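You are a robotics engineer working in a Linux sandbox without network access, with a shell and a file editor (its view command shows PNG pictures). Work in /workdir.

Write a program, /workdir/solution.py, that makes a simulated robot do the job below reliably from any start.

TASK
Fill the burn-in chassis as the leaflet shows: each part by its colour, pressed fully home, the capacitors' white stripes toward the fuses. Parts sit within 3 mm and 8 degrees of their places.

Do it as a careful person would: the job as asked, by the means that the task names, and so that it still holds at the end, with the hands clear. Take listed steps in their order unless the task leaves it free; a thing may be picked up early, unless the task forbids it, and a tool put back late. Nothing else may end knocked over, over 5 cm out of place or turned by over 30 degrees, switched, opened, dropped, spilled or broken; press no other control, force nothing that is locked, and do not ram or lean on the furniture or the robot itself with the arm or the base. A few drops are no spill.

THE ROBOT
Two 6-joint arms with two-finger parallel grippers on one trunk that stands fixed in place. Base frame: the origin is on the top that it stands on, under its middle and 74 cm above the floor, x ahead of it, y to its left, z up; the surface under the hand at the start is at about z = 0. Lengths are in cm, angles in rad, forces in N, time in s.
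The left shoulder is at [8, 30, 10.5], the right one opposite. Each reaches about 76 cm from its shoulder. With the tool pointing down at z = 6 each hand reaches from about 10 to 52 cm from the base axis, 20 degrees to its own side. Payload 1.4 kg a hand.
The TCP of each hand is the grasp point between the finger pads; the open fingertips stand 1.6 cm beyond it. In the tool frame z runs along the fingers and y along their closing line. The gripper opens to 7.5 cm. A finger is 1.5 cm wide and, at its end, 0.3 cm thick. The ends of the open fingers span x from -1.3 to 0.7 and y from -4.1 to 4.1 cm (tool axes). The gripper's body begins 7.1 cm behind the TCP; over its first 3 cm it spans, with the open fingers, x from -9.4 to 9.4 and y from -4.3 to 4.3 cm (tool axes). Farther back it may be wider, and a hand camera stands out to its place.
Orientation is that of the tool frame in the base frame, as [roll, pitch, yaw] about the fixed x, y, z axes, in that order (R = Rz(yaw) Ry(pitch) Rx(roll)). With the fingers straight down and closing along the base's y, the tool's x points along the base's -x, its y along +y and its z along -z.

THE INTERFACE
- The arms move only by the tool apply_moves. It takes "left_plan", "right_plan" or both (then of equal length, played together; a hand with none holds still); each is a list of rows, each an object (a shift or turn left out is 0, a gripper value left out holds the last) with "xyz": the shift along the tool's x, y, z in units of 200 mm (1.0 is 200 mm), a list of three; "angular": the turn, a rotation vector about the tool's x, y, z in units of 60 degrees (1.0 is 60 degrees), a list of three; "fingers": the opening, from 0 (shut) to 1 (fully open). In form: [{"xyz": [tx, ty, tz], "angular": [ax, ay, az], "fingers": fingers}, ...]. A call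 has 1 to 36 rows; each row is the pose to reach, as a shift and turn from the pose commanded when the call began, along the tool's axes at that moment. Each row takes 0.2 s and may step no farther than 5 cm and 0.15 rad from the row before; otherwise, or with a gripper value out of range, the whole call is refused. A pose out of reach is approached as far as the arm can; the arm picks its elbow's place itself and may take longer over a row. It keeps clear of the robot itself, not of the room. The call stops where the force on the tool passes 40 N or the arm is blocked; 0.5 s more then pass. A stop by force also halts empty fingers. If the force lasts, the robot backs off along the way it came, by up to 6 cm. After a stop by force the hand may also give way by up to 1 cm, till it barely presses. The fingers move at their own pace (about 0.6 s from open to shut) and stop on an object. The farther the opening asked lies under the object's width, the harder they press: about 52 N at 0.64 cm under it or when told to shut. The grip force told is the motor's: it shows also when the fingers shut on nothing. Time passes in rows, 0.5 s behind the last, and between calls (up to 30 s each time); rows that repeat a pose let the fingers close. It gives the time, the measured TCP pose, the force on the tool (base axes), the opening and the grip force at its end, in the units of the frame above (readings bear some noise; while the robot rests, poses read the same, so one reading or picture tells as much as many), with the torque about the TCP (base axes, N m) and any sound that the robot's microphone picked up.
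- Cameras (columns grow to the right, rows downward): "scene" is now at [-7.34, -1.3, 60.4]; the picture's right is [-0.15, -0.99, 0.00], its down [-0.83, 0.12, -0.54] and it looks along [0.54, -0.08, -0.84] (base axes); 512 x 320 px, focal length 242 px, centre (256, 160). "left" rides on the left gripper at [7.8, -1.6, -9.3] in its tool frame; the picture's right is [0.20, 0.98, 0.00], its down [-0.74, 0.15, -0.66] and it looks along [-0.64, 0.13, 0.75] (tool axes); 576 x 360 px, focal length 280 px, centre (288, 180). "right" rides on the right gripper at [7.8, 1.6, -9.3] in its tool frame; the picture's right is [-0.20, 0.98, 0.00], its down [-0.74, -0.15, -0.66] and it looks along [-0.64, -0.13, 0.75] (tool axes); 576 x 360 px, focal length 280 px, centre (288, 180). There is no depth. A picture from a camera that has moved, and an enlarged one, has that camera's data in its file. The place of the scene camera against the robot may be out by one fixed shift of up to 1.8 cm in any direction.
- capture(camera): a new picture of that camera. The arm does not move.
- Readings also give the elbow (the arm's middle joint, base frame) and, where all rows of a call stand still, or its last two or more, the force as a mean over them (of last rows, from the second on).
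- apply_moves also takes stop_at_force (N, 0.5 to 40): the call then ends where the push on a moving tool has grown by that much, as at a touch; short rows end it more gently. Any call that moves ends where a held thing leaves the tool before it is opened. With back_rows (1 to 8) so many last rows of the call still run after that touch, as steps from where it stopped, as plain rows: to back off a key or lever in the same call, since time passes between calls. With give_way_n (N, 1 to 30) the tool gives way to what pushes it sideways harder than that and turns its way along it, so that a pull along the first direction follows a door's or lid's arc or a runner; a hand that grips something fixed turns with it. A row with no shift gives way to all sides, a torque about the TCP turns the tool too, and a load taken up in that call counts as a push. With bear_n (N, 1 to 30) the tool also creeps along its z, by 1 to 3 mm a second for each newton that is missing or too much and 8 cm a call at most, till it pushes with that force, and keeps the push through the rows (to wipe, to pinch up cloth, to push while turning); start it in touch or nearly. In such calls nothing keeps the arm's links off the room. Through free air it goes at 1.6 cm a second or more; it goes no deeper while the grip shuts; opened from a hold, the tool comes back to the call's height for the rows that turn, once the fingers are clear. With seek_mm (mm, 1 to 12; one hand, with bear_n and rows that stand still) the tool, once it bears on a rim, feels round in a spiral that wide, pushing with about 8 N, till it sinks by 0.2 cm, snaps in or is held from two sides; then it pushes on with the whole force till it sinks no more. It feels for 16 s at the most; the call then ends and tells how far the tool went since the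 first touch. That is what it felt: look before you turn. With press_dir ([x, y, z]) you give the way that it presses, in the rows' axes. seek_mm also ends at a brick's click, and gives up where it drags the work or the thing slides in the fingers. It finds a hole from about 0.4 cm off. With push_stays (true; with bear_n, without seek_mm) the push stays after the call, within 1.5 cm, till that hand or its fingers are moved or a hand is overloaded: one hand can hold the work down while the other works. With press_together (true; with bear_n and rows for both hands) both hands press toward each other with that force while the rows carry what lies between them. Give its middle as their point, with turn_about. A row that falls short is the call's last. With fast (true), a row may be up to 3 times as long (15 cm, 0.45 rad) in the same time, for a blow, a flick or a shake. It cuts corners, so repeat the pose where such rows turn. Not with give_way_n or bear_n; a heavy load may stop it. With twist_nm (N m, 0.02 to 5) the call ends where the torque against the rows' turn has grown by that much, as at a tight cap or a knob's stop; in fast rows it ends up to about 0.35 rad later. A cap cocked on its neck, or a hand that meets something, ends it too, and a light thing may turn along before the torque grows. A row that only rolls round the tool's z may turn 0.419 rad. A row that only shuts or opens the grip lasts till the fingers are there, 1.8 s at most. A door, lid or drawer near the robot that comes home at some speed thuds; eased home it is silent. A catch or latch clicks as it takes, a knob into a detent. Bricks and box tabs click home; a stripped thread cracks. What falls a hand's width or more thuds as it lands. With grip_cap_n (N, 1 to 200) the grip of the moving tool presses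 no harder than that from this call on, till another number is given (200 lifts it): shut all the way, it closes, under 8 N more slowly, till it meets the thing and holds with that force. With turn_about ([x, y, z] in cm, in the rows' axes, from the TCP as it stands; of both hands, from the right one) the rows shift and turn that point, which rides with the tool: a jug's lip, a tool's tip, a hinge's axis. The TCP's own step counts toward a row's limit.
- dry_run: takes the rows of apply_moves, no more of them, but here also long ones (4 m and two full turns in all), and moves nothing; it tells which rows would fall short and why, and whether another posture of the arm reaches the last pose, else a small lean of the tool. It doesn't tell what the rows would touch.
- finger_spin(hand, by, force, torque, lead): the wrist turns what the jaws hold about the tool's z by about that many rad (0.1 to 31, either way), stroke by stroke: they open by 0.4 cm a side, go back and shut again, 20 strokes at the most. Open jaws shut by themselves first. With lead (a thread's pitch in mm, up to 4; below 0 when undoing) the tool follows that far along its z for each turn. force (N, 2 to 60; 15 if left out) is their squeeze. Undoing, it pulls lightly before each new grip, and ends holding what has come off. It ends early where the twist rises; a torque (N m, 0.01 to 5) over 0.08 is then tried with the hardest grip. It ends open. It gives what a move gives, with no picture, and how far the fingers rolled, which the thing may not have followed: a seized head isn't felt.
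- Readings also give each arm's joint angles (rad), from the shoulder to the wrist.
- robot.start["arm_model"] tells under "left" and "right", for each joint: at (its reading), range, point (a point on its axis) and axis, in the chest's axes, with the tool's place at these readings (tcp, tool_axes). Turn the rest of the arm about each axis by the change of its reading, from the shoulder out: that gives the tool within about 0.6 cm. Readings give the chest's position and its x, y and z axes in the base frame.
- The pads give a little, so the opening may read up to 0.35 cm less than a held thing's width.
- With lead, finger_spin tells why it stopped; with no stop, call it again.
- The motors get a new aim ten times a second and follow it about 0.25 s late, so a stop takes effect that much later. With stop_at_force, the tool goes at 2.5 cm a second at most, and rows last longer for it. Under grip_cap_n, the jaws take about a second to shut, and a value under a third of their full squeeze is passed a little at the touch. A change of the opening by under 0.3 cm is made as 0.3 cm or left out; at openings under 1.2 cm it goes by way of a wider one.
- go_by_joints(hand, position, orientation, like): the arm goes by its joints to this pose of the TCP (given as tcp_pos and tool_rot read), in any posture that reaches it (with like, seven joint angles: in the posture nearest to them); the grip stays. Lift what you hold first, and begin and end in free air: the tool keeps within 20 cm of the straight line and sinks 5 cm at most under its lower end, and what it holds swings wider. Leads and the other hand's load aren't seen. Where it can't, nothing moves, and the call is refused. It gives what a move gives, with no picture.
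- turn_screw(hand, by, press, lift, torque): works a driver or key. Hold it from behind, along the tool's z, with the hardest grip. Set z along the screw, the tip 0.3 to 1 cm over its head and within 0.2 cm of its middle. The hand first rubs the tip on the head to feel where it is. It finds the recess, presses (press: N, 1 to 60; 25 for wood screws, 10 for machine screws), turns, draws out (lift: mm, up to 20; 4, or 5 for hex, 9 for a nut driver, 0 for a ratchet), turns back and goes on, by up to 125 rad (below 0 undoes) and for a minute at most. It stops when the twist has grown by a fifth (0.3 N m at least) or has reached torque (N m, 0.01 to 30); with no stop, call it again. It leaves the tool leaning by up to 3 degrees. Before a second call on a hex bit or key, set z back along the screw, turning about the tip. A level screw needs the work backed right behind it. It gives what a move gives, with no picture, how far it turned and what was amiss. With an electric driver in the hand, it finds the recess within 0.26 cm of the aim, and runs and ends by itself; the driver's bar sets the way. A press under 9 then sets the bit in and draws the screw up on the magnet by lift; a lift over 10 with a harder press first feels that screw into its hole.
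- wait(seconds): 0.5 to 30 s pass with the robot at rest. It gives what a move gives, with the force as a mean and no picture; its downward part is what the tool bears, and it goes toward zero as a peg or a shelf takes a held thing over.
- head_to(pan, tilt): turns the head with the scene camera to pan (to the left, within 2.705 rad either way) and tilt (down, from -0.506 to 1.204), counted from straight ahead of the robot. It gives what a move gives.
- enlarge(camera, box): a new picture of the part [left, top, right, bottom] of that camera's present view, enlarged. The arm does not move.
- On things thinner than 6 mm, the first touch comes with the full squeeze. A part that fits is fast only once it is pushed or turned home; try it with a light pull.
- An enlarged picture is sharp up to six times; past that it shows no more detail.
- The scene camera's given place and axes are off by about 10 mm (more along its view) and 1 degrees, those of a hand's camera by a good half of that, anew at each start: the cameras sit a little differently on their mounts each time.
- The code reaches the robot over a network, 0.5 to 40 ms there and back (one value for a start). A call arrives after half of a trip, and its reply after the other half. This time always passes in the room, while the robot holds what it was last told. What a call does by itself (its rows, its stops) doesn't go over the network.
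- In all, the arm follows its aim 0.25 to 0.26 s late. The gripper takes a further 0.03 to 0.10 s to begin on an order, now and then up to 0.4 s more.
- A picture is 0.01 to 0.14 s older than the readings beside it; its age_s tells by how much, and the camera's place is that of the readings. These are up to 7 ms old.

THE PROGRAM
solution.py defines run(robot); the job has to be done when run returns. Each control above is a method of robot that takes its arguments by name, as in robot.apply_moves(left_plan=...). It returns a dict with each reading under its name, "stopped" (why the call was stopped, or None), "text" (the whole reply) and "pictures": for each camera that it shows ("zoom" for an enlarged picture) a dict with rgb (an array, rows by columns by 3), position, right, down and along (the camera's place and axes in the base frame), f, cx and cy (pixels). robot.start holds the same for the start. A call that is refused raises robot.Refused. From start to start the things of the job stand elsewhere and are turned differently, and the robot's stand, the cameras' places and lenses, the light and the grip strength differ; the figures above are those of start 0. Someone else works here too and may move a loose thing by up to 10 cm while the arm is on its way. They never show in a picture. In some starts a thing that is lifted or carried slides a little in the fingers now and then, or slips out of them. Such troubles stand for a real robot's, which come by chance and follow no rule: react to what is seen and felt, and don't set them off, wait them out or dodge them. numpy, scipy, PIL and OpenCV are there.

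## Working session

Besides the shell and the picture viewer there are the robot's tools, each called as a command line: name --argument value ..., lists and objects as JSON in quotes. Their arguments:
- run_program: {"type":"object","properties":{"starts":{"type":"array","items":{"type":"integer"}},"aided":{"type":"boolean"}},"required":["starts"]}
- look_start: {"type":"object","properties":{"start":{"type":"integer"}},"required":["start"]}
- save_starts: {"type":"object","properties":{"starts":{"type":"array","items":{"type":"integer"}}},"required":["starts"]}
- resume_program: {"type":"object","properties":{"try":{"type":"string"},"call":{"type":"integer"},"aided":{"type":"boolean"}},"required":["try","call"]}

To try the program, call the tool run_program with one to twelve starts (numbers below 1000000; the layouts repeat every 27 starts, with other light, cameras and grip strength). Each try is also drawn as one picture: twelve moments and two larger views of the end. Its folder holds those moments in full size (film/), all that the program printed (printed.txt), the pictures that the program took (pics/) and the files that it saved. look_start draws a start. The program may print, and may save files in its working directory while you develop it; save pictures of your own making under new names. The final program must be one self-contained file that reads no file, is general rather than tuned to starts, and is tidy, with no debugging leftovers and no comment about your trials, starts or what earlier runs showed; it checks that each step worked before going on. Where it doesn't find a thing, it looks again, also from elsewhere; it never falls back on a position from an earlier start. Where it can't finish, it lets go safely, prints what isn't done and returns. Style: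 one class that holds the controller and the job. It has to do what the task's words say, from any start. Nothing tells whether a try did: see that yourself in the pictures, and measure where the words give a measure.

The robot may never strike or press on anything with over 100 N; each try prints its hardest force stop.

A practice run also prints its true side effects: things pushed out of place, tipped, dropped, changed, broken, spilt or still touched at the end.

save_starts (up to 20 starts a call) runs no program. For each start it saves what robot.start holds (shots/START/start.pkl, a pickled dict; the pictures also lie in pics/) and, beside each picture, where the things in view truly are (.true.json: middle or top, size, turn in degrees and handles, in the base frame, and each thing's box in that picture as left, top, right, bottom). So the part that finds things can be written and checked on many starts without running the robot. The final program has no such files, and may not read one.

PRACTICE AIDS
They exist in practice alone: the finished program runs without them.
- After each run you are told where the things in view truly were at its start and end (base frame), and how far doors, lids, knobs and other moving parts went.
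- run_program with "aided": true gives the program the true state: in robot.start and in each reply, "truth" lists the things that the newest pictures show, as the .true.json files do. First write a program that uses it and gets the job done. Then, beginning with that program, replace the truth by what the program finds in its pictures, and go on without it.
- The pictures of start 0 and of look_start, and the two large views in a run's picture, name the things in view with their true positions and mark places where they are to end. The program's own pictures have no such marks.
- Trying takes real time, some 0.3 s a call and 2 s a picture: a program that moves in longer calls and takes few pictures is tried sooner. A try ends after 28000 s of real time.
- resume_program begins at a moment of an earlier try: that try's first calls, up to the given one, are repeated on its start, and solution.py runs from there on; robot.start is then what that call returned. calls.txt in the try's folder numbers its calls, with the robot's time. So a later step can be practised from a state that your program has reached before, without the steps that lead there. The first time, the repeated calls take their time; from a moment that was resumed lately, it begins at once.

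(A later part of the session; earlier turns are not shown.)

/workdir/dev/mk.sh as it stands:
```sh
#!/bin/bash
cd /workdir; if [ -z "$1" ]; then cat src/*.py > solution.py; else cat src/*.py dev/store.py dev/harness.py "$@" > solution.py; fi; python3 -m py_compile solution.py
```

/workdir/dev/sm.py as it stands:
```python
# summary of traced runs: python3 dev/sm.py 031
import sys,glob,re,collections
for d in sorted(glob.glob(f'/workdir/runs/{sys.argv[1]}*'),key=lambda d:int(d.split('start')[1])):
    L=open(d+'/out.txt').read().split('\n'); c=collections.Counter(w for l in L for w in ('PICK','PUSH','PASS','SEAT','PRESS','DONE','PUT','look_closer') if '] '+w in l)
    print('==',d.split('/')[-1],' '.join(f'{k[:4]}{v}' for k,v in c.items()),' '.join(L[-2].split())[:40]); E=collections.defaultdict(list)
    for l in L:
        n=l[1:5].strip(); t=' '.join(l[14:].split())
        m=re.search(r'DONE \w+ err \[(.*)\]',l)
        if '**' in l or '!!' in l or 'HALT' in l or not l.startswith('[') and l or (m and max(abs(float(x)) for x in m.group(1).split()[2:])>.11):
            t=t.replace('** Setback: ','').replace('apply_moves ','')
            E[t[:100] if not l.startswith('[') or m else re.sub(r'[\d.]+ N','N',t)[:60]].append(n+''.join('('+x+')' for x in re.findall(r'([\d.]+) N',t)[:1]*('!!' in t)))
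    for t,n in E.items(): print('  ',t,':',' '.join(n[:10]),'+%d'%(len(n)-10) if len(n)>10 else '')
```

```bash
cd /workdir; cat src/55_cal.py src/60_plan.py
```

```text
    # ------------------------------------------------------------ cameras and calibration

    def camera(self, eye):
        return eye.pose if eye is self.head else self.tool(eye) @ eye.mount

    def look(self, eye, target=None, zoom=1.0):
        """A view from the head or a hand, enlarged around the target if there is one."""
        if target is None:
            return make_view(self.robot.capture(camera=eye.name)["pictures"][eye.name], self.camera(eye), eye.gains)
        size = np.array(eye.lens["rgb"].shape[1::-1])
        local = carry(invert(self.camera(eye)), [target])[0]
        pixel = (eye.lens["cx"], eye.lens["cy"]) + eye.lens["f"] * local[:2] / max(local[2], 1)
        corner = np.clip(pixel - size / zoom / 2, 0, size - size / zoom)
        reply = self.robot.enlarge(camera=eye.name, box=np.r_[corner, corner + size / zoom].tolist())
        return make_view(reply["pictures"]["zoom"], self.camera(eye), eye.gains)

    def arm_bodies(self):
        return [body for arm in self.arms for body in self.hand(arm) + self.limbs(arm)]

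    def screens(self, eye):
        """The robot's bodies that can hide things from this camera."""
        if eye is self.head:
            return self.arm_bodies()
        own = finger_bodies(eye.width) + (part_bodies(eye.held) if eye.held else [])
        other = self.other(eye)
        return [moved(body, self.tool(eye)) for body in own] + self.hand(other) + self.limbs(other)

    def sights(self, arm, target, near, far, room):
        """Angles at which the hand's camera looks at the target, with so much room around the arm."""
        back = unit(self.rng.normal(size=(900, 3)) * (0.5, 0.5, 0.2) + EZ)
        right = unit(np.cross(back, self.rng.normal(size=back.shape)))
        cameras = rigid(np.stack([right, np.cross(right, back), -back], -1),
                        target + back * self.rng.uniform(near, far, (len(back), 1)))
        angles, margins = self.solve(arm, cameras @ invert(arm.mount))
        angles = angles[margins > 0.1][:150]
        return angles[self.headroom(arm, angles, self.obstacles(arm)) > room] if len(angles) else angles

    def set_errors(self, errors):
        """Apply errors of the robot's stand and of each arm's joints, base and tool to the model."""
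        errors = errors * ERROR_SIZES
        for arm, (offsets, base, tip) in zip(self.arms, errors[6:].reshape(2, 3, 6)):
            arm.offsets, arm.tip = offsets, nudge(np.eye(4), tip)
            arm.base = nudge(np.eye(4), errors[:6]) @ self.stand @ nudge(np.eye(4), base)

    def learn(self, arm, camera):
        """Refit the model of the arms, given that this hand's camera is now at this pose."""
        def misses(errors):
            self.set_errors(errors)
            found = [errors]
            for arm in self.arms:
                if arm.sightings:
                    angles, poses = map(np.array, zip(*arm.sightings))
                    miss = gap(poses, self.tool(arm, angles)) / (0.06, 0.06, 0.06, 0.004, 0.004, 0.004)
                    found.append((miss / (1 + (miss / 3) ** 2) ** 0.25).ravel())
            return np.concatenate(found)

        arm.sightings = [(angles, pose) for angles, pose in arm.sightings if length(angles - arm.angles) > 0.1]
        arm.sightings.append((arm.angles, camera @ invert(arm.mount)))
        self.errors = least_squares(misses, self.errors, max_nfev=12).x
        self.set_errors(self.errors)

    def find_mount(self, arm):
        """Find where the camera sits on the hand, by the fingertips open and shut."""
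        x, y, yaw = self.rng.uniform((10, 8, 0), (24, 24, 1.6), (150, 3)).T
        tools = arm.base @ rigid(about(EZ, arm.side * yaw) @ DOWN, np.c_[x, -arm.side * y, np.full(len(x), 11)])
        angles, margins = self.solve(arm, tools)
        camera, bodies = arm.mount[:3, 3], self.obstacles(arm)
        sight = APEX + np.outer((-4, 0, 4), EY) - camera
        behind = carry(tools, np.concatenate([camera + far * sight for far in np.linspace(1, 2, 8)]))
        plain = distance(bodies[len(GROUND):], behind, 4).min(1)
        merits = plain + np.minimum(self.headroom(arm, angles, bodies), 4) * 2 + 10 * np.minimum(margins, 0.15)
        for i in np.argsort(-merits)[:8]:
            self.travel(arm, angles[i])
            views, widths = [], []
            for opening in (0, OPEN):
                self.play(arm, [arm.aim] * 6, opening)
                views.append(self.look(arm, carry(self.tool(arm), [APEX])[0], 2.2))
                widths.append(arm.width)
            mount = fit_mount(views, widths[1], arm.mount)
            if mount is not None:
                arm.mount = mount
                return
        raise RuntimeError(f"the {arm.name} camera does not show the fingertips")

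    def calibrate(self, arm):
        """Look at the chassis from many postures, to learn where the arm truly is."""
        colours = []
        for _ in range(14):
            known = len(arm.sightings)
            if known == 7:
                arm.gains = BOARD_COLOUR / np.median(np.concatenate(colours), 0)
                return
            target = np.array([0, -3 * arm.side, PANEL_TOP]) + self.rng.normal(size=3) * (1.5, 2, 0)
            sights = self.sights(arm, target, 19, 34, 5.5 if known < 2 else 3.5)
            if not len(sights):
                continue
            novelty = [length((sights - angles) * (2, 1.5, 1.5, 1, 1, 0.6)) for angles, _ in arm.sightings]
            merit = (np.min(novelty, 0) if known else 0) - 0.3 * length(sights - arm.angles)
            self.travel(arm, sights[np.argmax(merit)])
            view = mask_off(self.look(arm), self.screens(arm))
            fit = fit_chassis(view, self.rng, 2.0 if known < 2 else 0.8)
            if fit:
                view.pose = fit.camera
                self.learn(arm, fit.camera)
                colours.append(board_colours(mask_off(view, self.things() + self.screens(arm))))
        raise RuntimeError(f"the {arm.name} camera does not show the chassis")

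    # ------------------------------------------------------------ finding things

    def turn_head(self, pan, tilt):
        """Turn the head; gives its view in the base frame."""
        self.read(self.robot.head_to(pan=float(pan), tilt=float(tilt)))
        picture = self.robot.capture(camera="scene")["pictures"]["scene"]
        self.head.pose = camera_pose(picture)
        return make_view(picture, self.head.pose, self.head.gains)

    def find_chassis(self):
        """Find the chassis, turn the head to it and set the world frame on it."""
        for pan, tilt in product((-0.25, 0.35, -0.85), (0.95, 0.65)):
            for guess in chassis_guesses(self.turn_head(pan, tilt)):
                ahead = guess[:3, 3] - self.head.pose[:3, 3]
                whole = self.turn_head(np.arctan2(ahead[1], ahead[0]), np.arctan2(-ahead[2], length(ahead[:2])))
                view = self.look(self.head, guess[:3, 3] + PANEL_TOP * EZ, 3.5)
                ways = reframed(view, guess), reframed(view, guess @ HALF_TURN)
                fits = [fit for fit in (fit_chassis(way, self.rng, 1.0) for way in ways) if fit]
                if fits:
                    self.head.pose = whole.pose = max(fits, key=lambda fit: fit.matched).camera
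                    self.chassis, self.stand = np.eye(4), invert(levelled(view.pose @ invert(self.head.pose)))
                    self.set_errors(self.errors)
                    self.meetings = self.stand @ rigid(Rotation.random(6000, random_state=self.rng).as_matrix(),
                                                       self.rng.uniform(*MEETING_ZONE, (6000, 3)))
                    colours = board_colours(mask_off(whole, self.things() + self.arm_bodies()))
                    self.head.gains = BOARD_COLOUR / np.median(colours, 0)
                    return
        raise RuntimeError("the chassis was not found")

    def read_leaflet(self):
        """Find the leaflet and read from it which colour goes into each socket."""
        for y, zoom in product((-15, 5, -35, 25), (3, 2)):
            for _, sheet in leaflet_panels(self.look(self.head, (20, y, 6), zoom)):
                view = self.look(self.head, sheet[:3, 3] + np.mean(PANEL_LEVELS) * EZ, 6)
                for quad, sheet in leaflet_panels(view):
                    self.wanted = read_panel(view, quad) or {}
                    if self.wanted:
                        self.leaflet = [solid(carry(sheet, LEAFLET))]
                        return
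        raise RuntimeError("the leaflet could not be read")

    def align(self, eye, view):
        """Set a view in its true place by the sockets, and note if the chassis has moved; False if they don't show."""
        masked = mask_off(view, self.fittings() + self.loose_bodies() + self.screens(eye))
        guesses = [(self.chassis, doubt) for doubt in (0.3, 0.8, 2.0)]
        if eye is self.head:
            guesses += [(guess if guess[0, 0] > 0 else guess @ HALF_TURN, 1.0) for guess in chassis_guesses(view)]
        best = None
        for guess, doubt in guesses:
            fit = fit_chassis(reframed(masked, guess), self.rng, doubt)
            if fit and (best is None or fit.matched > 1.1 * best.matched):
                best = fit
            if best and best.share > 0.68:
                break
        if best is None:
            return False
        chassis = levelled(view.pose @ invert(best.camera))
        if length(gap(self.chassis, chassis) * (1, 1, 1, 12, 12, 12)) > 0.3:
            self.chassis = chassis
        view.pose = self.chassis @ best.camera
        return True

    def supports(self, place, without=None):
        """The bodies near a place on which a part could rest."""
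        return [body for body in self.things(without) if distance([body], place[None], 6)[0] < 6]

    def belongs(self, part, socket):
        return (part.shape.name, part.colour) == (SOCKETS[socket][0], self.wanted[socket])

    def register(self, part):
        """Note a part that has been found: as placed if it stands in a socket that it belongs in."""
        for socket in SOCKETS:
            home = self.home(socket)
            raised = shift(np.clip(part.pose[2, 3] - home[2, 3], 0, KINDS[part.shape.name].pin) * EZ) @ home
            if socket not in self.placed and self.belongs(part, socket) and apart(part.shape, part.pose, raised) < 0.6:
                self.placed[socket] = part
                return
        self.loose.append(part)

    def collect(self, eye, view):
        """Bring the list of loose parts up to date with a view."""
        screens = self.screens(eye)
        self.loose = [part for part in self.loose if still_there(mask_off(view, self.things(part) + screens), part)]
        older, tried = list(self.loose), np.zeros((0, 3))
        while len(tried) < 20:
            spots = coloured_spots(view, self.fittings() + self.loose_bodies() + screens)
            spot = next((spot for spot in spots if (length(tried - spot.place) > 1).all()), None)
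            if spot is None:
                break
            beside = [length(part.pose[:3, 3] - spot.place) < 3 and lookalikes(part.colour) == lookalikes(spot.colour)
                      for part in older]
            if any(beside):  # the colour shows past the outline of a known part, which is then fitted anew
                self.forget(older.pop(np.argmax(beside)))
                continue
            tried = np.r_[tried, [spot.place]]
            close = mask_off(self.look(eye, spot.place, 6 if eye is self.head else 2.2), self.things() + screens)
            close.depth[depth_map(close, self.loose_bodies()) < FAR] = 0
            part = recognise([close], spot.place, spot.colour, self.supports(spot.place), self.rng)
            if part:
                part.view, part.tries = close, 0
                self.register(part)

    def survey(self):
        """With the arms out of the way, look at the chassis and over the whole table with the head."""
        for arm in self.arms:
            self.park(arm)
        view = self.look(self.head, self.chassis[:3, 3] + PANEL_TOP * EZ, 3.5)
        self.align(self.head, view)
        for socket, part in self.placed.items():
            part.pose = self.home(socket)
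            if not still_there(mask_off(view, self.things(part) + self.arm_bodies()), part):
                self.done.discard(socket)
        for x, y in ((6, 0), (4, 27), (4, -27), (-18, 22), (-18, -22)):
            self.collect(self.head, self.look(self.head, (x, y, 0), 2))

    # ------------------------------------------------------------ planning

    def blindness(self, arm, tools):
        """The cost of having few sockets in the hand camera's picture at each of these poses."""
        local = carry(invert(tools @ arm.mount) @ self.chassis, SOCKET_SPOTS)
        field = 0.9 * np.array([arm.lens["cx"], arm.lens["cy"]]) / arm.lens["f"]
        return ramp((abs(local[..., :2]) < local[..., 2:] * field).all(-1).sum(-1), 6, 2) ** 2

    def seating_costs(self, arm, part, grips, socket):
        """How hard it is to seat the part with each of the grips."""
        shape, tools = part.shape, self.home(socket) @ invert(grips)
        lift = shift((KINDS[shape.name].pin + HOVER + 0.3) * EZ)
        margins = np.minimum(self.solve(arm, tools)[1], self.solve(arm, lift @ tools)[1])
        lean = np.arccos(grips[:, 2, 2].clip(-1, 1))
        costs = np.full(len(grips), NEVER)
        fine = np.flatnonzero((margins > 0.02) & (lean < 0.85))
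        if len(fine):
            grips, tools, bodies = grips[fine], tools[fine], self.things(part)
            room = finger_room(shape, grips, tools, bodies, opened=0.35)
            bulk = distance(bodies, carry(tools, bulk_points([arm.side]))).min(-1)
            tips = carry(invert(grips), [TIP * EZ, (TIP - 1) * EZ - 0.4 * EX])
            slant = np.arccos(np.sum(unit(grips[:, :3, 3] - arm.mount[:3, 3]) * grips[:, :3, 2], 1))
            costs[fine] = (ramp(slant, 0.7, 0.25) ** 2 + 0.6 * lean[fine] ** 2 + self.blindness(arm, lift @ tools)
                           + 2 * ramp(margins[fine], 0.15, 0.04) ** 2
                           + 1.5 * ramp(room, 0.6, 0.15) ** 3 + 0.5 * ramp(bulk, 2, 0.7)
                           + ramp(length(tips[..., :2].mean(1)), 0.4, 1.4) + grip_costs(shape, grips)
                           + NEVER * ((room < 0.1) | (bulk < 0.7) | (slant < 0.22)))
        return costs

    def plan_press(self, arm, socket):
        """The best pose in which the shut fingertips stand on the part in the socket, and their lowest point."""
        part = self.placed[socket]
        yaw, lean = grid(spread(np.pi, 0.25), np.linspace(-0.6, 0.6, 9)).T
        spins = np.r_[[self.tool(arm)[:3, :3]], about(EZ, yaw) @ about(EY, lean) @ DOWN]
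        points = np.outer(np.interp(spins[:, 2, 0], (-0.1, 0.1), FINGER[0, 2:0:-1]), EX) + TIP * EZ
        tools = rigid(spins, self.home(socket)[:3, 3] + part.shape.half[2] * EZ) @ shift(-points)
        raised = shift((KINDS[part.shape.name].pin + 0.4) * EZ) @ tools
        angles, margins = self.solve(arm, np.array([tools, raised]))
        room = self.headroom(arm, angles[0], self.things(part) + self.frame(arm), 0)
        alike = abs(spins[:, :2, 0] @ unit(part.view.pose[:2, 2]))  # as the side that it was last seen from
        costs = (3 * (1 + spins[:, 2, 2]) + 0.4 * length(angles[1] - arm.angles) + self.blindness(arm, raised)
                 + ramp(margins.min(0), 0.15, 0.02) ** 2 + ramp(room, 1.2, 0.3) ** 2
                 + min(part.tries, 1) * (2 * alike ** 2 + 0.3 * self.rng.random(len(tools)))
                 + NEVER * ((margins.min(0) < 0.02) | (room < 0.3)))
        best = costs.argmin()
        return Record(cost=costs[best], arm=arm, grip=invert(tools[best]) @ self.home(socket), point=points[best],
                      raised=angles[1, best])

    def meeting_merits(self, arm, grip, meetings):
        """How well the arm, with this grip, holds the part at each of the poses and backs off from it."""
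        tools = meetings @ invert(grip)
        angles, margins = self.solve(arm, tools)
        fine = (margins > 0) & (carry(tools, OUTPOSTS)[..., 2].min(-1) > 7.5)
        merits = np.full(len(tools), -1, np.float32)
        if fine.any():
            backed = self.solve(arm, tools[fine] @ shift(-BACK_OFF * EZ))[1]
            merits[fine] = np.min([margins[fine], backed + 0.05, 1.45 - angles[fine, 2]], 0).clip(max=0.3)
        return merits

    def passing_costs(self, arm, shape, grips):
        """The cost of passing the part from this arm, at each of the grips, to each grip of the other."""
        table = self.passing_table(shape)
        room = hand_room(shape, grips, table.grips)
        reach = np.zeros(room.shape)
        for i, grip in enumerate(grips):
            merits = self.meeting_merits(arm, grip, self.meetings)
            clear, useful = np.flatnonzero(room[i] > 0.15), merits > 0.05
            both = np.minimum(table.merits[self.other(arm).name][clear][:, useful], merits[useful])
            reach[i, clear] = both.max(1, initial=0)
        return (1 + 1.5 * ramp(room, 0.7, 0.15) ** 2 + 0.8 * ramp(reach, 0.3, 0.08) ** 2
                + 0.5 * grip_costs(shape, table.grips) + NEVER * (reach < 0.08))

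    def passing_table(self, shape):
        """The grips for passing a kind of part, and what it costs to go from one to the next."""
        if shape.name not in self.tables:
            grips = passing_grips(shape)
            merits = {arm.name: np.array([self.meeting_merits(arm, grip, self.meetings) for grip in grips])
                      for arm in self.arms}
            table = self.tables[shape.name] = Record(grips=grips, merits=merits)
            table.costs = {arm.name: self.passing_costs(arm, shape, grips) for arm in self.arms}
        return self.tables[shape.name]

    def direct_costs(self, arm, part, grips, socket):
        return np.array([self.seating_costs(arm, part, grips @ twin, socket) for twin in twins(part.shape)])

    def indirect_costs(self, arm, part, grips, socket):
        """The cost of getting the part home by way of each grip of the other hand."""
        table = self.passing_table(part.shape)
        left = direct = {each.name: self.direct_costs(each, part, table.grips, socket).min(0) for each in self.arms}
        for _ in range(2):
            onward = {each.name: (table.costs[each.name] + left[self.other(each).name]).min(1) for each in self.arms}
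            left = {name: np.minimum(direct[name], onward[name]) for name in direct}
        return self.passing_costs(arm, part.shape, grips) + left[self.other(arm).name]

    def visits(self, part):
        return sum(length(place - part.pose[:3, 3]) < 1.5 for place in self.visited)

    def approach_costs(self, arm, part, angles):
        """The cost of being at each of these angles to look at a loose part, with the other arm parked."""
        eyes = (self.tool(arm, angles) @ arm.mount)[:, :3, 3]
        hidden = hidden_share(self.things(part), eyes, carry(part.pose, corners((0, 0, 0), 0.6 * part.shape.half)))
        room = self.room_among(arm, angles, self.parked(self.other(arm)), 4)
        return 2 * ramp(hidden, 0.2, 0.8) + NEVER * (room < 3)

    def pick_options(self, arm, part):
        """The best ways for the arm to take hold of a loose part, with the slack of the open fingers."""
        shape, loose = part.shape, self.loose_bodies(part)
        walls = self.furniture() + self.fittings() + self.frame(arm)
        grips = pick_grips(shape)
        grips = grips[(part.pose @ invert(grips))[:, 2, 2] < -0.35]
        tools = part.pose @ invert(grips)
        angles, margins = self.solve(arm, np.array([tools, tools @ shift(-4.5 * EZ), shift(2 * EZ) @ tools]))
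        keep = np.flatnonzero(margins.min(0) > 0.03)
        keep = keep[finger_room(shape, grips[keep], tools[keep], GROUND, 0.4) > -0.03]
        if not len(keep):
            return None
        grips, tools, angles, margins = grips[keep], tools[keep], angles[:, keep], margins.min(0)[keep]
        slacks, risks = np.array([0.3, 0.5, 0.8]), []
        for slack in slacks:
            room = np.minimum(finger_room(shape, grips, tools, walls, slack), slack)
            crowd = finger_room(shape, grips, tools, loose, slack)
            grounded = finger_room(shape, grips, tools, GROUND, slack, 0.25) < -0.06
            risks.append(1.5 * ramp(room, 0.7, 0) ** 2 + 6 * np.maximum(-room, 0) + NEVER * (room < -0.3)
                         + 2 * ramp(crowd, 0.4, -0.6) ** 2 + grounded)
        bulk = distance(GROUND + walls + loose, carry(tools, bulk_points([arm.side]))).min(-1)
        folded = np.minimum(own_room(arm.chain, angles[0]), own_room(arm.chain, angles[1]))
        slacks, risks = slacks[np.argmin(risks, 0)], np.min(risks, 0) + grip_costs(shape, grips)
        costs = (risks + 0.6 * (1 + tools[:, 2, 2]) + 0.5 * ramp(margins, 0.15, 0.03) ** 2
                 + 0.6 * abs(tools[:, 2, 1]) + 0.5 * ramp(bulk, 2, 0.5) + NEVER * ((bulk < 0.5) | (folded < 0.5))
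                 + self.approach_costs(arm, part, angles[1]))
        chosen = []
        for i in np.argsort(costs)[:np.sum(costs < NEVER)]:
            if len(chosen) < 36 and all(abs(gap(tools[i], tools[chosen])) @ (1, 1, 0.2, 3, 3, 3) > 0.6):
                chosen.append(i)
        return chosen and Record(grips=grips[chosen], slacks=slacks[chosen], costs=costs[chosen], risks=risks[chosen])

    def plan_pick(self, arms, parts, socket, near=None):
        """The cheapest way to get one of the parts into the socket, starting near a pose if given."""
        best = Record(cost=NEVER)
        for arm, part in product(arms, parts):
            options = self.pick_options(arm, part)
            if not options:
                continue
            tools, tight = part.pose @ invert(options.grips), options.risks > TIGHT
            costs = options.costs + 3 * tight + self.visits(part) * self.rng.normal(0.7, 0.1, len(tools))
            if near is not None:
                costs = costs + 0.4 * ramp(length(gap(near, tools)[:, 3:]), 0.1, 0.7)
            onward = self.direct_costs(arm, part, options.grips, socket).min(0)
            if costs.min() + 1 < min(best.cost, (costs + onward).min()):
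                onward = np.minimum(onward, self.indirect_costs(arm, part, options.grips, socket).min(1))
            i = np.argmin(costs + onward)
            if costs[i] + onward[i] < best.cost:
                opening = grip_widths(part.shape, options.grips[i]) + 2 * options.slacks[i]
                best = Record(cost=costs[i] + onward[i], step=self.pick, arm=arm, part=part, socket=socket,
                              tool=tools[i], grip=options.grips[i], opening=opening, tight=tight[i])
        return best if best.cost < NEVER else None

    def remoteness(self, arm, places):
        """How far each place on the table is outside the range in which the arm works well, from 0 to 1."""
        radius = length((carry(invert(arm.base), places) - arm.chain.points[0])[:, :2])
        return ramp(radius, 42, 54) + ramp(radius, 25, 15)

    def push_options(self, part):
        """The best few shifts that slide a loose part into the open, and their costs."""
        bodies = self.furniture() + self.fittings() + self.loose_bodies(part)
        points = carry(part.pose, np.r_[part.shape.probes, part.shape.tips])
        heading, reach = grid(spread(np.pi, 0.13), (2, 3.5, 5, 7, 9)).T
        ways = about(EZ, heading)[..., 0] * reach[:, None]
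        room = distance(bodies, points + ways[:, None, None] * np.linspace(0, 1, 10)[:, None, None], 1.5)
        scraping = min(room[0, 0].min(), 0) - room.min((1, 2))
        rolling = length(np.cross(unit(ways), part.pose[:3, 2])) * (part.shape.name == "capacitor")
        askew = abs(np.sin(2 * (heading - np.arctan2(part.pose[1, 2], part.pose[0, 2]))))
        costs = (2 * ramp(room[:, -1].min(1), 1.2, 0) + 3 * ramp(room[:, -1], 1.2, 0).mean(1) + 0.08 * reach
                 + 4 * np.maximum(scraping, 0) + rolling ** 2 + 0.4 * ramp(askew, 0.2, 1)
                 + 6 * np.min([self.remoteness(arm, part.pose[:3, 3] + ways) for arm in self.arms], 0)
                 + NEVER * ((scraping > 0.25) | (room[0, 0].min() < -0.4) | (points[:, 2].min() > 1.5)))
        best = np.argsort(costs)[:min(np.sum(costs < NEVER), 40)]
        return zip(ways[best], costs[best])

    def plan_push(self, arms, parts):
        """The best way to push one of the parts into the open with the shut fingertips."""
        best = Record(cost=NEVER)
        yaw, lean = grid(spread(np.pi, 0.26), (-0.5, -0.25, 0, 0.25, 0.5)).T
        spins = about(EZ, yaw) @ about(EY, lean) @ DOWN
        for arm, part in product(arms, parts):
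            points = np.concatenate([body.points for body in part_bodies(part)])
            bodies = self.things(part) + self.frame(arm)
            for way, cost in self.push_options(part):
                if cost > best.cost:
                    break
                behind = ((points - part.pose[:3, 3]) @ unit(way)).min() - 1.1
                start = (part.pose[:3, 3] + behind * unit(way)) * (1, 1, 0) + (points[:, 2].min() + 0.55) * EZ
                tools = rigid(spins, start) @ shift(-TIP * EZ)
                stops = np.array([5 * EZ, 0 * EZ, way / 2, way + 0.6 * unit(way)])
                angles, margins = self.solve(arm, shift(stops)[:, None] @ tools)
                room = np.min([self.headroom(arm, each, bodies, 0) for each in angles[1:]], 0)
                room = np.minimum(room, distance(part_bodies(part), carry(tools, finger_points(0))).min(1))
                costs = (cost + lean ** 2 + 2 * ramp(room, 0.45, 0) ** 2 + self.approach_costs(arm, part, angles[0])
                         + self.visits(part) * self.rng.normal(0.7, 0.2, len(tools))
                         + NEVER * ((margins.min(0) < 0.05) | (room < 0.05) | (abs(angles[0] - angles[-1]).max(1) > 1)))
                i = costs.argmin()
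                if costs[i] < best.cost:
                    best = Record(cost=costs[i], step=self.push, arm=arm, part=part, tool=tools[i], way=stops[-1])
        return best if best.cost < NEVER else None

    def plan_rest(self, arm):
        """The pose of the tool that lays its part on the kit board, in the open and as flat as the grip allows."""
        part, bodies = arm.held, self.obstacles(arm)[len(GROUND):]
        places = np.r_[BOARD.centre, BOARD_TOP] + self.rng.uniform(-1, 1, (6000, 3)) * np.r_[np.subtract(BOARD.half, 3), 0]
        places = places[distance(bodies, places + EZ) > 2.5]
        yaw, lean = self.rng.uniform((-np.pi, -1), (np.pi, 1), (len(places), 2)).T
        spins = about(EZ, yaw) @ about(EY, lean) @ DOWN
        points = np.concatenate([finger_points(arm.width), OUTPOSTS] + [body.points for body in part_bodies(part)])
        tools = rigid(spins, places - spins @ part.pose[:3, 3] * (1, 1, 0))
        tools[:, 2, 3] += 0.1 - (spins[:, 2] @ points.T).min(1)
        angles, margins = self.solve(arm, np.array([tools, shift(3 * EZ) @ tools]))
        poses = tools @ part.pose
        rolling = abs(poses[:, 1, 2]) * (part.shape.name == "capacitor")  # toward the board's near edge
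        room = self.headroom(arm, angles[0], bodies, arm.width + 1)
        costs = (2 * poses[:, 2, 3] + 0.03 * length(places) + 3 * ramp(room, 3, 0.8) ** 2 + rolling
                 + 3 * self.remoteness(arm, places) + NEVER * ((margins.min(0) < 0.05) | (room < 0.8)))
        if costs.min() >= NEVER:
            raise RuntimeError("there is no free place for the part")
        return tools[costs.argmin()]

    def arms_apart(self, arm, angles, others):
        """How far each arm's links stay from the other arm, at each pair of this arm's angles and the other's."""
        limbs, hands = [], []
        for each, q in ((arm, angles), (self.other(arm), others)):
            limbs.append(carry(each.base, limb_points(each.chain, q + each.offsets).reshape(len(q), -1, 3)))
            hands.append(carry(self.tool(each, q), OUTPOSTS))
        pairs = (limbs[0], limbs[1], 2 * LIMB), (limbs[0], hands[1], LIMB), (limbs[1], hands[0], LIMB)
        return np.min([length(a[:, None] - b[:, :, None]).min((1, 2)) - radius for a, b, radius in pairs], 0)

    def plan_meeting(self, giver, costs):
        """Where the hands meet for the cheapest pass: the giver's angles and the taker's grip."""
        taker, part = self.other(giver), giver.held
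        table, bodies = self.passing_table(part.shape), self.things() + self.frame(giver)
        own = self.meeting_merits(giver, part.pose, self.meetings)

        def score(meetings):
            holding = self.solve(giver, meetings @ invert(part.pose))[0]
            room = [self.headroom(giver, holding, bodies, 4)]
            for back in (0, 7):
                taking = self.solve(taker, meetings @ invert(grip) @ shift(-back * EZ))[0]
                room += [self.headroom(taker, taking, bodies, 4), self.arms_apart(giver, holding, taking) - 0.7]
            merits = np.min([self.meeting_merits(giver, part.pose, meetings), self.meeting_merits(taker, grip, meetings),
                             0.06 * (np.min(room, 0) - 1)], 0)
            return merits + (merits > 0.06) * (1 - 0.01 * meetings[:, 2, 3] - 0.02 * length(holding - giver.angles))

        for i in np.argsort(costs)[:min(np.sum(costs < NEVER), 12)]:
            grip, merits = table.grips[i], np.minimum(own, table.merits[taker.name][i])
            seeds = self.meetings[np.argsort(-merits)[:min(np.sum(merits > 0), 100)]]
            best = climb(score, seeds, np.repeat((3, 0.25), 3), 6, self.rng)[:1]
            if score(best)[0] > 0.06:
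                return self.solve(giver, best[0] @ invert(part.pose))[0], grip
        raise RuntimeError("the hands cannot meet")
```

```bash
cd /workdir; cat dev/trace.py dev/full.py dev/lg.sh dev/lib.py; cat dev/harness.py; python3 dev/sm.py 039 | cut -c1-260
```

```text
# ---- dev tracing of the whole job
def gd(g): return 'lean%4.0f roll%4.0f at %s'%(np.degrees(np.arctan2(g[0,2],g[2,2])),np.degrees(np.arctan2(g[1,0],g[1,1])),g[:3,3])
def truth_of(part,pose,j):
    if not SPY.truth: return ''
    org=j.__dict__.get('_org')
    c=[t for t in SPY.truth if part.colour in t['name'] and part.shape.name in t['name']]
    if not c or org is None: return ''
    k=KINDS[part.shape.name]; mid=carry(pose,[[0,0,k.pin/2]])[0]+org
    P=np.array([t['centre'] for t in c],float); return 'err %s'%(mid-P[length(P-mid).argmin()])
def trace(j,keep=False):
    C=ChassisFiller; G=globals()
    def wrap(name,pre=None,post=None):
        f=getattr(C,name)
        def g(self,*a,**k):
            if pre: pre(*a,**k)
            r=f(self,*a,**k)
            if post: post(r,*a,**k)
            return r
        setattr(C,name,g)
    def wrapf(name,post):
        f=G[name]
        def g(*a,**k):
            r=f(*a,**k); post(r,*a,**k); return r
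        G[name]=g
    def record(name):
        f=G[name]
        def g(*a,**k):
            args=pack([x for x in a if not isinstance(x,np.random.Generator)]); r=f(*a,**k)
            out=r.pose if hasattr(r,'pose') else r
            note(name,args=args,out=out,truth=SPY.truth,org=j.__dict__.get('_org'),tools=[j.tool(x) for x in j.arms],widths=[x.width for x in j.arms]); return r
        G[name]=g
    for name in ('fit_held','fit_offered','recognise','fit_seated'): record(name)
    def org():
        c=invert(j.stand)[:2,3]; cand=np.array([(37.5,-6),(37.5,-11),(37.5,-16),(32.5,-21),(32.5,-11),(32.5,-16),(32.5,-6),(37.5,-21)]); j._org=np.r_[cand[length(cand-c).argmin()],0]
    wrap('find_chassis',post=lambda r:org())
    wrap('prepare',post=lambda r:say('prepared',[(p.colour[:3],p.shape.name[:3],'%.2f'%(p.merit/p.shape.area)) for p in j.loose]))
    wrap('survey',post=lambda r:say('survey',len(j.loose)))
    wrap('look_closer',pre=lambda p:say('look_closer',p))
    def ck(tag):
        j._c=j.__dict__.get('_c',0)+1; dump(j,f's{SPY.n}.pkl'); return tag
    wrap('pick',pre=lambda p:say(ck('PICK'),p.socket,p.arm.name,p.part.colour,p.part.pose[:3,3],'cost %.2f'%p.cost,'TIGHT'*int(p.tight),gd(p.grip),'tilt %.0f open %.1f'%(np.degrees(np.arccos(-p.tool[2,2])),p.opening)))
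    wrap('push',pre=lambda p:say(ck('PUSH'),p.arm.name,p.part.colour,p.part.pose[:3,3],p.way,'cost %.2f'%p.cost))
    wrap('locate',post=lambda r,arm,p:say('  located',p.colour,p.shape.name,p.pose[:3,3],p.pose[:3,2],'m %.2f'%(p.merit/p.shape.area),truth_of(p,p.pose,j)))
    wrap('close_on',pre=lambda arm,p,tool:j.__dict__.update(_goal=(arm.name,tool)),post=lambda r,arm,p,tool:say('  closed',arm.name,'w %.2f'%arm.width,gd(r.pose),'miss',gap(np.eye(4),invert(tool)@j.tool(arm))[:3]))
    wrapf('fit_held',lambda r,view,p,w,rng:say('  held',gd(r.pose),'score %.2f share %.2f shown %.2f moved %.2f'%(r.score,r.share,r.shown,apart(p.shape,r.pose,p.pose))))
    wrap('check_grip',post=lambda r,arm:(lambda t:t and say('      ',t))(truth_of(arm.held,j.tool(arm)@arm.held.pose,j)))
    wrap('hand_over',pre=lambda g,c:say(ck('PASS'),g.name,'cost %.2f'%c.min()))
    wrap('plan_meeting',post=lambda r,g,c:say('  meeting',r[0],gd(r[1]),'room %.2f'%hand_room(g.held.shape,g.held.pose[None],r[1][None])[0,0]))
    wrap('find_offered',post=lambda r,t:say('  offered',gap(j.tool(j.other(t))@j.other(t).held.pose,r)*[1,1,1,57,57,57]))
    wrap('seat',pre=lambda arm,s:say(ck('SEAT'),s,arm.name,gd(arm.held.pose)))
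    def pins(r,arm,bias):
        P=r[0]@r[1]; s=min(SOCKETS,key=lambda s:length(P[:2,3]-j.home(s)[:2,3])); T=j.home(s)@shift(arm.held.shape.half[2]*EZ)
        say('    pins',gap(T,P)*[10,10,10,57,57,57],'grip',arm.held.pose[:3,3],truth_of(arm.held,r[0]@shift(bias)@arm.held.pose,j))
    wrap('sight_pins',post=pins)
    wrap('press',pre=lambda arm,p,*f,**k:say('  press',f))
    wrap('relax',pre=lambda arm:abs(arm.force[2])>9 and say('      F',arm.force))
    wrap('press_home',pre=lambda s:say(ck('PRESS'),s),post=lambda r,s:say('DONE' if s in j.done else 'again',s,truth_of(j.placed[s],j.home(s),j)))
    def insp(r,arm,s):
        p=j.placed[s]; say('  proud %.2f lean %.1f'%(proudness(p),np.degrees(np.arccos(-p.pose[2,2]))),arm.name,'tilt %.0f'%np.degrees(np.arccos(-r[2,2])),truth_of(p,j.home(s),j))
    wrap('inspect',post=insp)
    wrap('put_down',pre=lambda arm:say(ck('PUT'),arm.name))
    wrap('recover',pre=lambda:ck('REC'))
    A=C.align; FC=G['fit_chassis']; L=[]
    def fc(view,rng,doubt):
        r=FC(view,rng,doubt); L.append((doubt,)+((int(r.matched),round(float(r.share),2)) if r else ())); return r
    G['fit_chassis']=fc
    def align(self,eye,view):
        L.clear(); c=self.chassis; p=view.pose; r=A(self,eye,view)
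        if len(L)>1 or c is not self.chassis or not r: say('    align',eye.name,L,gap(np.eye(4),self.chassis)[[0,1,5]]*[1,1,57],[(t['centre'],t['yaw']) for t in SPY.truth or [] if 'chassis' in t['name']])
        note('align',view=view,prior=p,chassis=c,after=self.chassis,fits=list(L),eye=eye.name,truth=SPY.truth,org=j.__dict__.get('_org')); return r
    C.align=align
    def pr(*a):
        say('**',*a)
        if 'the fingers did not' in str(a[-1]) and 'behind' not in str(a[-1]):
            arm=j.arms[j._goal[0]=='right']; say('   miss',gap(np.eye(4),invert(j._goal[1])@j.tool(arm))*[1,1,1,57,57,57],'w %.2f'%arm.width,'F',arm.force)
    G['print']=pr
def run(robot):
    j=make(robot); trace(j); SPY.limit=LIMIT
    guard(j,j.work)
LIMIT=2200
#!/bin/bash
# lg.sh RUN from to
awk -v a=$2 -v b=$3 '{n=substr($0,2,4)+0; if(n>=a&&n<=b){gsub(/  +/," "); print substr($0,1,170)}}' /workdir/runs/$1/out.txt
import glob,sys,pickle,time
sys.path.insert(0,'/workdir/dev')
open('/tmp/all.py','w').write(''.join(open(_f).read() for _f in sorted(glob.glob('/workdir/src/*.py')))); exec(compile(open('/tmp/all.py').read(),'/tmp/all.py','exec'))
from data import pics
from mont import mont
np.set_printoptions(suppress=True,linewidth=200,precision=2)
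def overlay(view,shape,pose,img=None,col=(255,0,255),k=1):
    if img is None: img=cv2.resize((view.rgb[...,::-1]*255).clip(0,255).astype(np.uint8),None,fx=k,fy=k,interpolation=cv2.INTER_CUBIC)
    P,n=outline(view,shape,pose); uv,z=project(view,P)
    if len(uv):
        vis=z<lookup(view.depth,uv[None])[0]+.3
        for p,v in zip((uv+.5)*k-.5,vis): cv2.circle(img,tuple(int(x) for x in (p*8).round()),6,col if v else (120,120,120),-1,cv2.LINE_AA,3)
    if shape.name!='chassis':
        kd=KINDS[shape.name]
        for x,y,_,_ in kd.pins:
            a=(project(view,carry(pose,[[x,y,kd.half[2]],[x,y,kd.half[2]+kd.pin]]))[0]+.5)*k-.5; cv2.line(img,*[tuple(int(t) for t in (p*8).round()) for p in a],(0,255,0),1,cv2.LINE_AA,3)
    return img
def wire(view,bodies,img,k=1,col=(0,255,255)):
    for b in bodies:
        P=b.points; on=np.abs(P@b.planes[:,:3].T+b.planes[:,3])<2e-3
        for i in range(len(P)):
            for j in range(i):
                if (on[i]&on[j]).sum()>=2:
                    uv,z=project(view,P[[i,j]])
                    if z.min()>1: cv2.line(img,*[tuple(int(t) for t in ((p+.5)*k-.5).round().clip(-9999,9999)) for p in uv],col,1,cv2.LINE_AA)
    return img
def readT(s,h): return rigid(Rotation.from_euler('xyz',s[h+'_tool_rot']).as_matrix(),s[h+'_tcp_pos'])
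def bgr(p,k=1): return cv2.resize(p['rgb'][...,::-1].copy(),None,fx=k,fy=k,interpolation=cv2.INTER_CUBIC)
def load(path,robot=None):
    j=ChassisFiller.__new__(ChassisFiller); j.__dict__.update(pickle.load(open('/workdir/runs/'+path,'rb'))); j.robot=robot; return j
import json
from mont import picfile
def oldview(run,n,pose,gains):
    f=picfile(run,n); p=json.load(open(f[:-4]+'.json')); p['rgb']=cv2.imread(f)[...,::-1]
    if 'f' not in p: print(p.keys())
    return make_view(p,pose,gains)
def G(lean,roll,at): return rigid(about(EY,np.radians(lean))@about(EZ,np.radians(roll)),at)
def gd(g): return 'lean%4.0f roll%4.0f at %s'%(np.degrees(np.arctan2(g[0,2],g[2,2])),np.degrees(np.arctan2(g[1,0],g[1,1])),g[:3,3])
exec(open('/workdir/dev/store.py').read())


# ---- dev harness
import time,traceback,sys,os,copy,builtins
np.set_printoptions(suppress=True,linewidth=220,precision=2)
OUT=open('out.txt','w'); VIS=open('vis.pkl','wb')
class Halt(BaseException): pass
class Spy:
    def __init__(s,r): s._r=r; s.start=r.start; s.Refused=r.Refused; s.n=0; s.limit=10**6; s.last=r.start; s.t=r.start.get('time_s',0); s.truth=r.start.get('truth')
    def __getattr__(s,k):
        f=getattr(s._r,k)
        def g(**kw):
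            if s.n>=s.limit: raise Halt()
            r=f(**kw); s.n+=1; s.last=r; s.t=r.get('time_s',s.t); s.truth=r.get('truth') or s.truth
            if r.get('stopped') or 'reach' in r['text'] or 'would' in r['text'] or 'sound' in r['text']: say('  !!',k,r.get('stopped'),[l[:150] for l in r['text'].split('\n') if 'row' in l and not r.get('stopped') or 'sound' in l])
            return r
        return g
SPY=None
def say(*a): builtins.print(f'[{SPY.n:4d} {SPY.t:6.1f}]',*a,file=OUT,flush=True)
def make_view(picture,pose,gains):
    v=_make_view(picture,pose,gains); v.n=SPY.n; v.gains=gains; return v
def make(robot,state=None,runs=()):
    global SPY
    SPY=Spy(robot)
    if state is None: return ChassisFiller(SPY)
    j=restore(state,SPY,runs); SPY.n=j.__dict__.pop('_n'); return j
def dump(j,name): open(name,'wb').write(pack({k:v for k,v in j.__dict__.items() if k!='robot'}|{'_n':SPY.n,'tables':{}}))
def note(kind,**k): pickle.dump((kind,SPY.n,pack(k)),VIS); VIS.flush()
def guard(j,f):
    try: f()
    except Halt: say('HALT')
    except Exception: say(traceback.format_exc()[-1200:])
    say('cpu %.0f'%time.process_time()); dump(j,'end.pkl')
== 039_start54 PICK20 PASS13 SEAT18 PRES16 DONE10 PUSH5 look40 PUT1 [2200 2637.3] cpu 230
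   the part does not lie as it seemed to : 138 350 375 1341 1352 
   !! stopped in row 10 (left hand): the force on the tool pass : 322(62) 
   stopped in row 10 (left hand): the force on the tool passed  : 324 
   a part is no longer where it was : 759 
   no part for J2 is found within reach : 823 886 
   the part does not stand in its socket : 988 999 1678 1689 
   the part has slid in the fingers : 1023 
   the hands cannot meet : 1025 1027 1029 
   the pins do not find their holes : 1190 1574 
   DONE F1 err [-0.08 -0.25 -0.16] : 1337 
   the fingers did not close on the part : 1401 
   DONE F3 err [ 0.01 -0.05 -0.76] : 1886 
   the sockets are not seen : 1921 2001 
   the part is not seen in the fingers : 2035 
   HALT : 2200 
== 039_start57 PICK13 PASS11 SEAT13 PRES14 DONE13 PUSH3 [1129 1492.7] cpu 71
   the fingers did not get round the part : 808 
   ** All parts are home. : 1129 
== 039_start61 PICK15 PASS11 SEAT13 PRES13 DONE13 PUSH2 [1003 1345.2] cpu 71
   a part is no longer where it was : 133 898 
   DONE C2 err [ 0.03 -0.23 -0.16] : 220 
   ** All parts are home. : 1003 
== 039_start65 PICK16 PASS16 SEAT14 PRES15 DONE13 PUSH3 PUT1 [1017 1456.5] cpu 88
   the part looks different from each side : 80 
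   the part does not lie as it seemed to : 202 
   the part is not seen in the fingers : 463 
   !! stopped in row 7 (left hand): the force on the tool passe : 499(107) 
   the hands cannot meet : 690 693 695 697 
   ** All parts are home. : 1017 
== 039_start66 PICK25 PUSH9 PASS13 SEAT12 PRES11 DONE11 look123 [1853 2732.2] cpu 355
   the fingers did not get round the part : 82 99 1181 1283 1302 1321 
   !! stopped in row 7 (right hand): the held thing left the to : 242 
   stopped in row 7 (right hand): the held thing left the tool; : 244 
   no part for C3 is found within reach : 369 520 759 923 
   no part for C4 is found within reach : 451 600 
   a part is no longer where it was : 649 702 783 794 
   !! stopped in row 5 (right hand): the force on the tool pass : 980(40) 
   the part does not lie as it seemed to : 1250 1471 1480 1490 
   the fingers did not close on the part : 1342 
   the pins do not find their holes : 1688 
   ** Not done: C3, J2 : 1853 
== 039_start67 PICK14 PASS12 SEAT14 PRES13 DONE13 PUSH3 [1116 1484.6] cpu 73
   a part is no longer where it was : 85 921 
   the sockets are not seen : 1041 
   ** All parts are home. : 1116 
== 039_start68 PICK15 PASS17 SEAT14 PRES13 DONE13 look4 PUSH7 [1542 1984.5] cpu 105
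   a part is no longer where it was : 323 
   the fingers did not close on the part : 719 
   the part is not seen in the fingers : 810 
   the part does not lie as it seemed to : 862 
   the pins do not find their holes : 1180 
   ** All parts are home. : 1542 
== 039_start69 PICK15 PASS13 SEAT13 PRES14 DONE13 PUSH5 [1087 1505.2] cpu 94
   the part does not lie as it seemed to : 194 298 
   the part is not seen in the fingers : 763 1043 
   ** All parts are home. : 1087 
== 039_start70 PICK14 PASS11 SEAT13 PRES14 DONE13 look1 PUSH2 [1208 1535.0] cpu 77
   the part does not lie as it seemed to : 201 
   the part is not seen in the fingers : 628 1086 
   ** All parts are home. : 1208 
== 039_start71 PICK15 PUSH6 PASS17 SEAT13 PRES16 DONE13 PUT1 [1271 1693.3] cpu 93
   the part does not lie as it seemed to : 79 326 
   !! stopped in row 7 (right hand): the force on the tool pass : 158(40) 
   the fingers did not close on the part : 722 738 753 769 
   ** All parts are home. : 1271 
```

```bash
cd /workdir; dev/mk.sh; grep -c '' solution.py; dev/lg.sh 039_start65 440 520
```

```text
2394
[ 444 650.1] closed left w 2.51 lean 36 roll 90 at [1.01 0. 1.6 ] miss [-0.15 0.1 0.07]
[ 448 653.9] held lean 36 roll 90 at [1.06 0.01 1.66] score 0.89 share 0.99 shown 0.92 moved 0.10
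[ 448 653.9] err [ 0.03 0.08 -0.03]
[ 449 659.5] SEAT K2 left lean 36 roll 90 at [1.06 0.01 1.66]
[ 451 664.5] align left [(0.3, 103, 0.64), (0.8, 102, 0.63), (2.0, 102, 0.63)] [-0.01 0.01 0. ] [([37.5, -16.0, 2.5], -90.0)]
[ 452 664.5] held lean 35 roll -90 at [1.05 0.02 1.66] score 0.56 share 0.78 shown 0.77 moved 0.06
[ 452 664.5] err [ 0.12 -0.11 0.09]
[ 456 667.3] held lean 39 roll -90 at [1.07 0.03 1.74] score 0.46 share 0.63 shown 0.76 moved 0.24
[ 456 667.3] err [ 0.03 -0.06 -0.14]
[ 456 667.3] pins [-1.96 5.31 0.76 5.41 0.97 -0.21] grip [1.07 0.03 1.74] err [ 0.13 0.04 -0.08]
[ 459 669.5] pins [-4.56 3.78 0.3 -0.41 0.11 -0.1 ] grip [1.05 0.02 1.72] err [ 0.14 0. -0.02]
[ 462 671.7] align left [(0.3, 93, 0.63), (0.8, 95, 0.65), (2.0, 95, 0.64)] [-0.01 0.01 0. ] [([37.5, -16.0, 2.5], -90.0)]
[ 463 671.7] held lean 28 roll -91 at [2.91 0. 1.93] score 0.30 share 0.28 shown 0.85 moved 2.23
[ 463 671.7] ** Setback: the part is not seen in the fingers
[ 466 678.5] held lean 36 roll -90 at [1.05 0.02 1.67] score 0.72 share 0.83 shown 0.89 moved 0.15
[ 466 678.5] err [-0.1 0.03 0.15]
[ 466 678.5] SEAT K2 left lean 36 roll -90 at [1.05 0.02 1.67]
[ 468 683.5] align left [(0.3, 104, 0.66), (0.8, 105, 0.66), (2.0, 104, 0.66)] [-0.01 0.01 0. ] [([37.5, -16.0, 2.5], -90.0)]
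[ 469 683.5] held lean 35 roll -90 at [1.05 0.02 1.66] score 0.53 share 0.78 shown 0.75 moved 0.04
[ 469 683.5] err [ 0.12 -0.05 0.05]
[ 473 686.2] held lean 38 roll -90 at [1.05 0.02 1.69] score 0.49 share 0.68 shown 0.75 moved 0.11
[ 473 686.2] err [0.13 0.01 0.08]
[ 473 686.2] pins [-1.96 4.64 0.5 3.73 0.42 -0.08] grip [1.05 0.02 1.69] err [ 0.11 0.04 -0. ]
[ 476 688.5] align left [(0.3, 98, 0.67), (0.8, 97, 0.66), (2.0, 98, 0.67)] [-0.01 0.01 0. ] [([37.5, -16.0, 2.5], -90.0)]
[ 477 688.5] held lean 40 roll -90 at [ 1.5 -0. 2.1] score 0.33 share 0.49 shown 0.81 moved 0.69
[ 477 688.5] err [-0.01 0.04 -0.68]
[ 477 688.5] pins [-0.98 5.2 -5.68 3.17 0.18 -0.69] grip [ 1.5 -0. 2.1] err [ 0.1 0.11 -0.62]
[ 480 690.8] align left [(0.3, 78, 0.64), (0.8, 78, 0.64), (2.0, 76, 0.63)] [-0.01 0.01 0. ] [([37.5, -16.0, 2.5], -90.0)]
[ 480 690.8] pins [-0.07 -0.19 -0.47 2.58 0.65 0.85] grip [1.45 0.02 2.2 ] err [ 0.11 0.1 -0.6 ]
[ 481 693.3] press (16,)
[ 482 695.3] F [-1.9 1.9 17.5]
[ 484 696.3] align left [(0.3, 95, 0.66), (0.8, 97, 0.67), (2.0, 98, 0.68)] [-0.01 0.01 0. ] [([37.5, -16.0, 2.5], -90.0)]
[ 484 696.3] pins [-0.42 -0.86 -6.42 0.75 0.91 0.7 ] grip [1.47 0.02 2.23] err [ 0.08 -0. -0.69]
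[ 484 696.3] press (21, 27, 33)
[ 487 702.2] F [-5.5 8.2 32.6]
[ 491 706.6] PRESS K2
[ 493 708.6] proud 1.26 lean 1.7 left tilt 34 err [ 0.09 0.21 -1.15]
[ 497 714.2] press (22, 36)
[ 499 718.3] !! apply_moves stopped in row 7 (left hand): the force on the tool passed its limit at 107 N (the readings are from after the stop); the commanded pose is no
[ 503 723.0] proud 0.19 lean 2.5 left tilt 35 err [ 0.19 0.01 -0.05]
[ 503 723.0] again K2 err [ 0.19 0.01 -0.05]
[ 503 723.0] PRESS K2
[ 506 732.2] proud 0.16 lean 1.8 right tilt 0 err [ 0.19 0.01 -0.05]
[ 510 737.0] press (22, 36)
[ 512 740.9] F [ 1. 0.1 30.5]
[ 515 743.5] proud 0.11 lean 1.5 right tilt 0 err [ 0.09 0.11 -0.05]
[ 515 743.5] DONE K2 err [ 0.09 0.11 -0.05]
[ 515 743.5] PUSH left orange [14.19 21.45 2.02] [-1.87 9.42 0. ] cost 4.15
[ 518 753.3] located orange relay [14.33 21.79 2.18] [ 0.09 -1. -0.02] m 0.95 err [0.28 0.34 0.07]
```

run_program --starts '[113]'

```text
start 113: the program ran to its end; ended at 1852 s after 1493 calls; force stops 0; side effects: none; picture: runs/040_start113/film.png
truly, at the start (base frame, cm): blue plug-in capacitor middle [50.3, -0.9, 2.1], turned -117.0 degrees; brown plug-in capacitor middle [51.6, 7.0, 2.1], turned -156.0 degrees; brown plug-in capacitor middle [49.9, -35.0, 2.0], turned 170.0 degrees; blue plug-in capacitor middle [41.4, -39.7, 2.0], turned -176.0 degrees; orange plug-in relay middle [38.5, 3.0, 3.6], turned -90.0 degrees; orange plug-in relay middle [38.4, 14.8, 2.1], turned -143.0 degrees; orange plug-in relay middle [38.5, -35.0, 3.6], turned -90.0 degrees; red shorting link middle [46.2, -49.0, 1.4], turned -55.0 degrees; red shorting link middle [34.8, -39.6, 1.4], turned 73.0 degrees; yellow blade fuse middle [30.5, -35.0, 3.1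], turned -90.0 degrees; blue blade fuse middle [30.5, 3.0, 3.1], turned -90.0 degrees; yellow blade fuse middle [30.0, 16.8, 1.3], turned -106.0 degrees; blue blade fuse middle [20.0, 3.6, 1.1], turned -145.0 degrees; burn-in chassis middle [37.5, -16.0, 2.5], turned -90.0 degrees; burn-in kit board middle [36.5, -16.0, 1.3], turned -90.0 degrees; burn-in leaflet middle [63.5, -23.0, 13.3], turned -90.0 degrees
truly, at the end (base frame, cm): blue plug-in capacitor middle [42.7, -5.2, 5.8], turned -90.0 degrees; brown plug-in capacitor middle [42.7, -10.6, 5.8], turned -90.0 degrees; brown plug-in capacitor middle [42.7, -16.0, 5.8], turned -90.0 degrees; blue plug-in capacitor middle [42.7, -21.4, 5.8], turned -90.0 degrees; orange plug-in relay middle [37.3, -13.3, 5.2], turned -90.0 degrees; orange plug-in relay middle [37.3, -18.7, 5.2], turned 91.0 degrees; orange plug-in relay middle [37.3, -7.9, 5.2], turned -90.0 degrees; red shorting link middle [42.7, -26.8, 4.7], turned 90.0 degrees; red shorting link middle [37.3, -26.8, 4.7], turned 90.0 degrees; yellow blade fuse middle [32.1, -5.2, 4.7], turned -90.0 degrees; blue blade fuse middle [32.1, -10.6, 4.8], turned -90.0 degrees; yellow blade fuse middle [32.1, -16.0, 4.7], turned -90.0 degrees; blue blade fuse middle [32.1, -21.4, 4.7], turned -90.0 degrees
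Setback: a part is no longer where it was
Setback: the fingers did not get behind the part
Setback: the arm fell short
Setback: the fingers did not get round the part
Setback: the fingers did not get round the part
Setback: the pins do not find their holes
Setback: the pins do not find their holes
Setback: the fingers did not close on the part
All parts are home.
```

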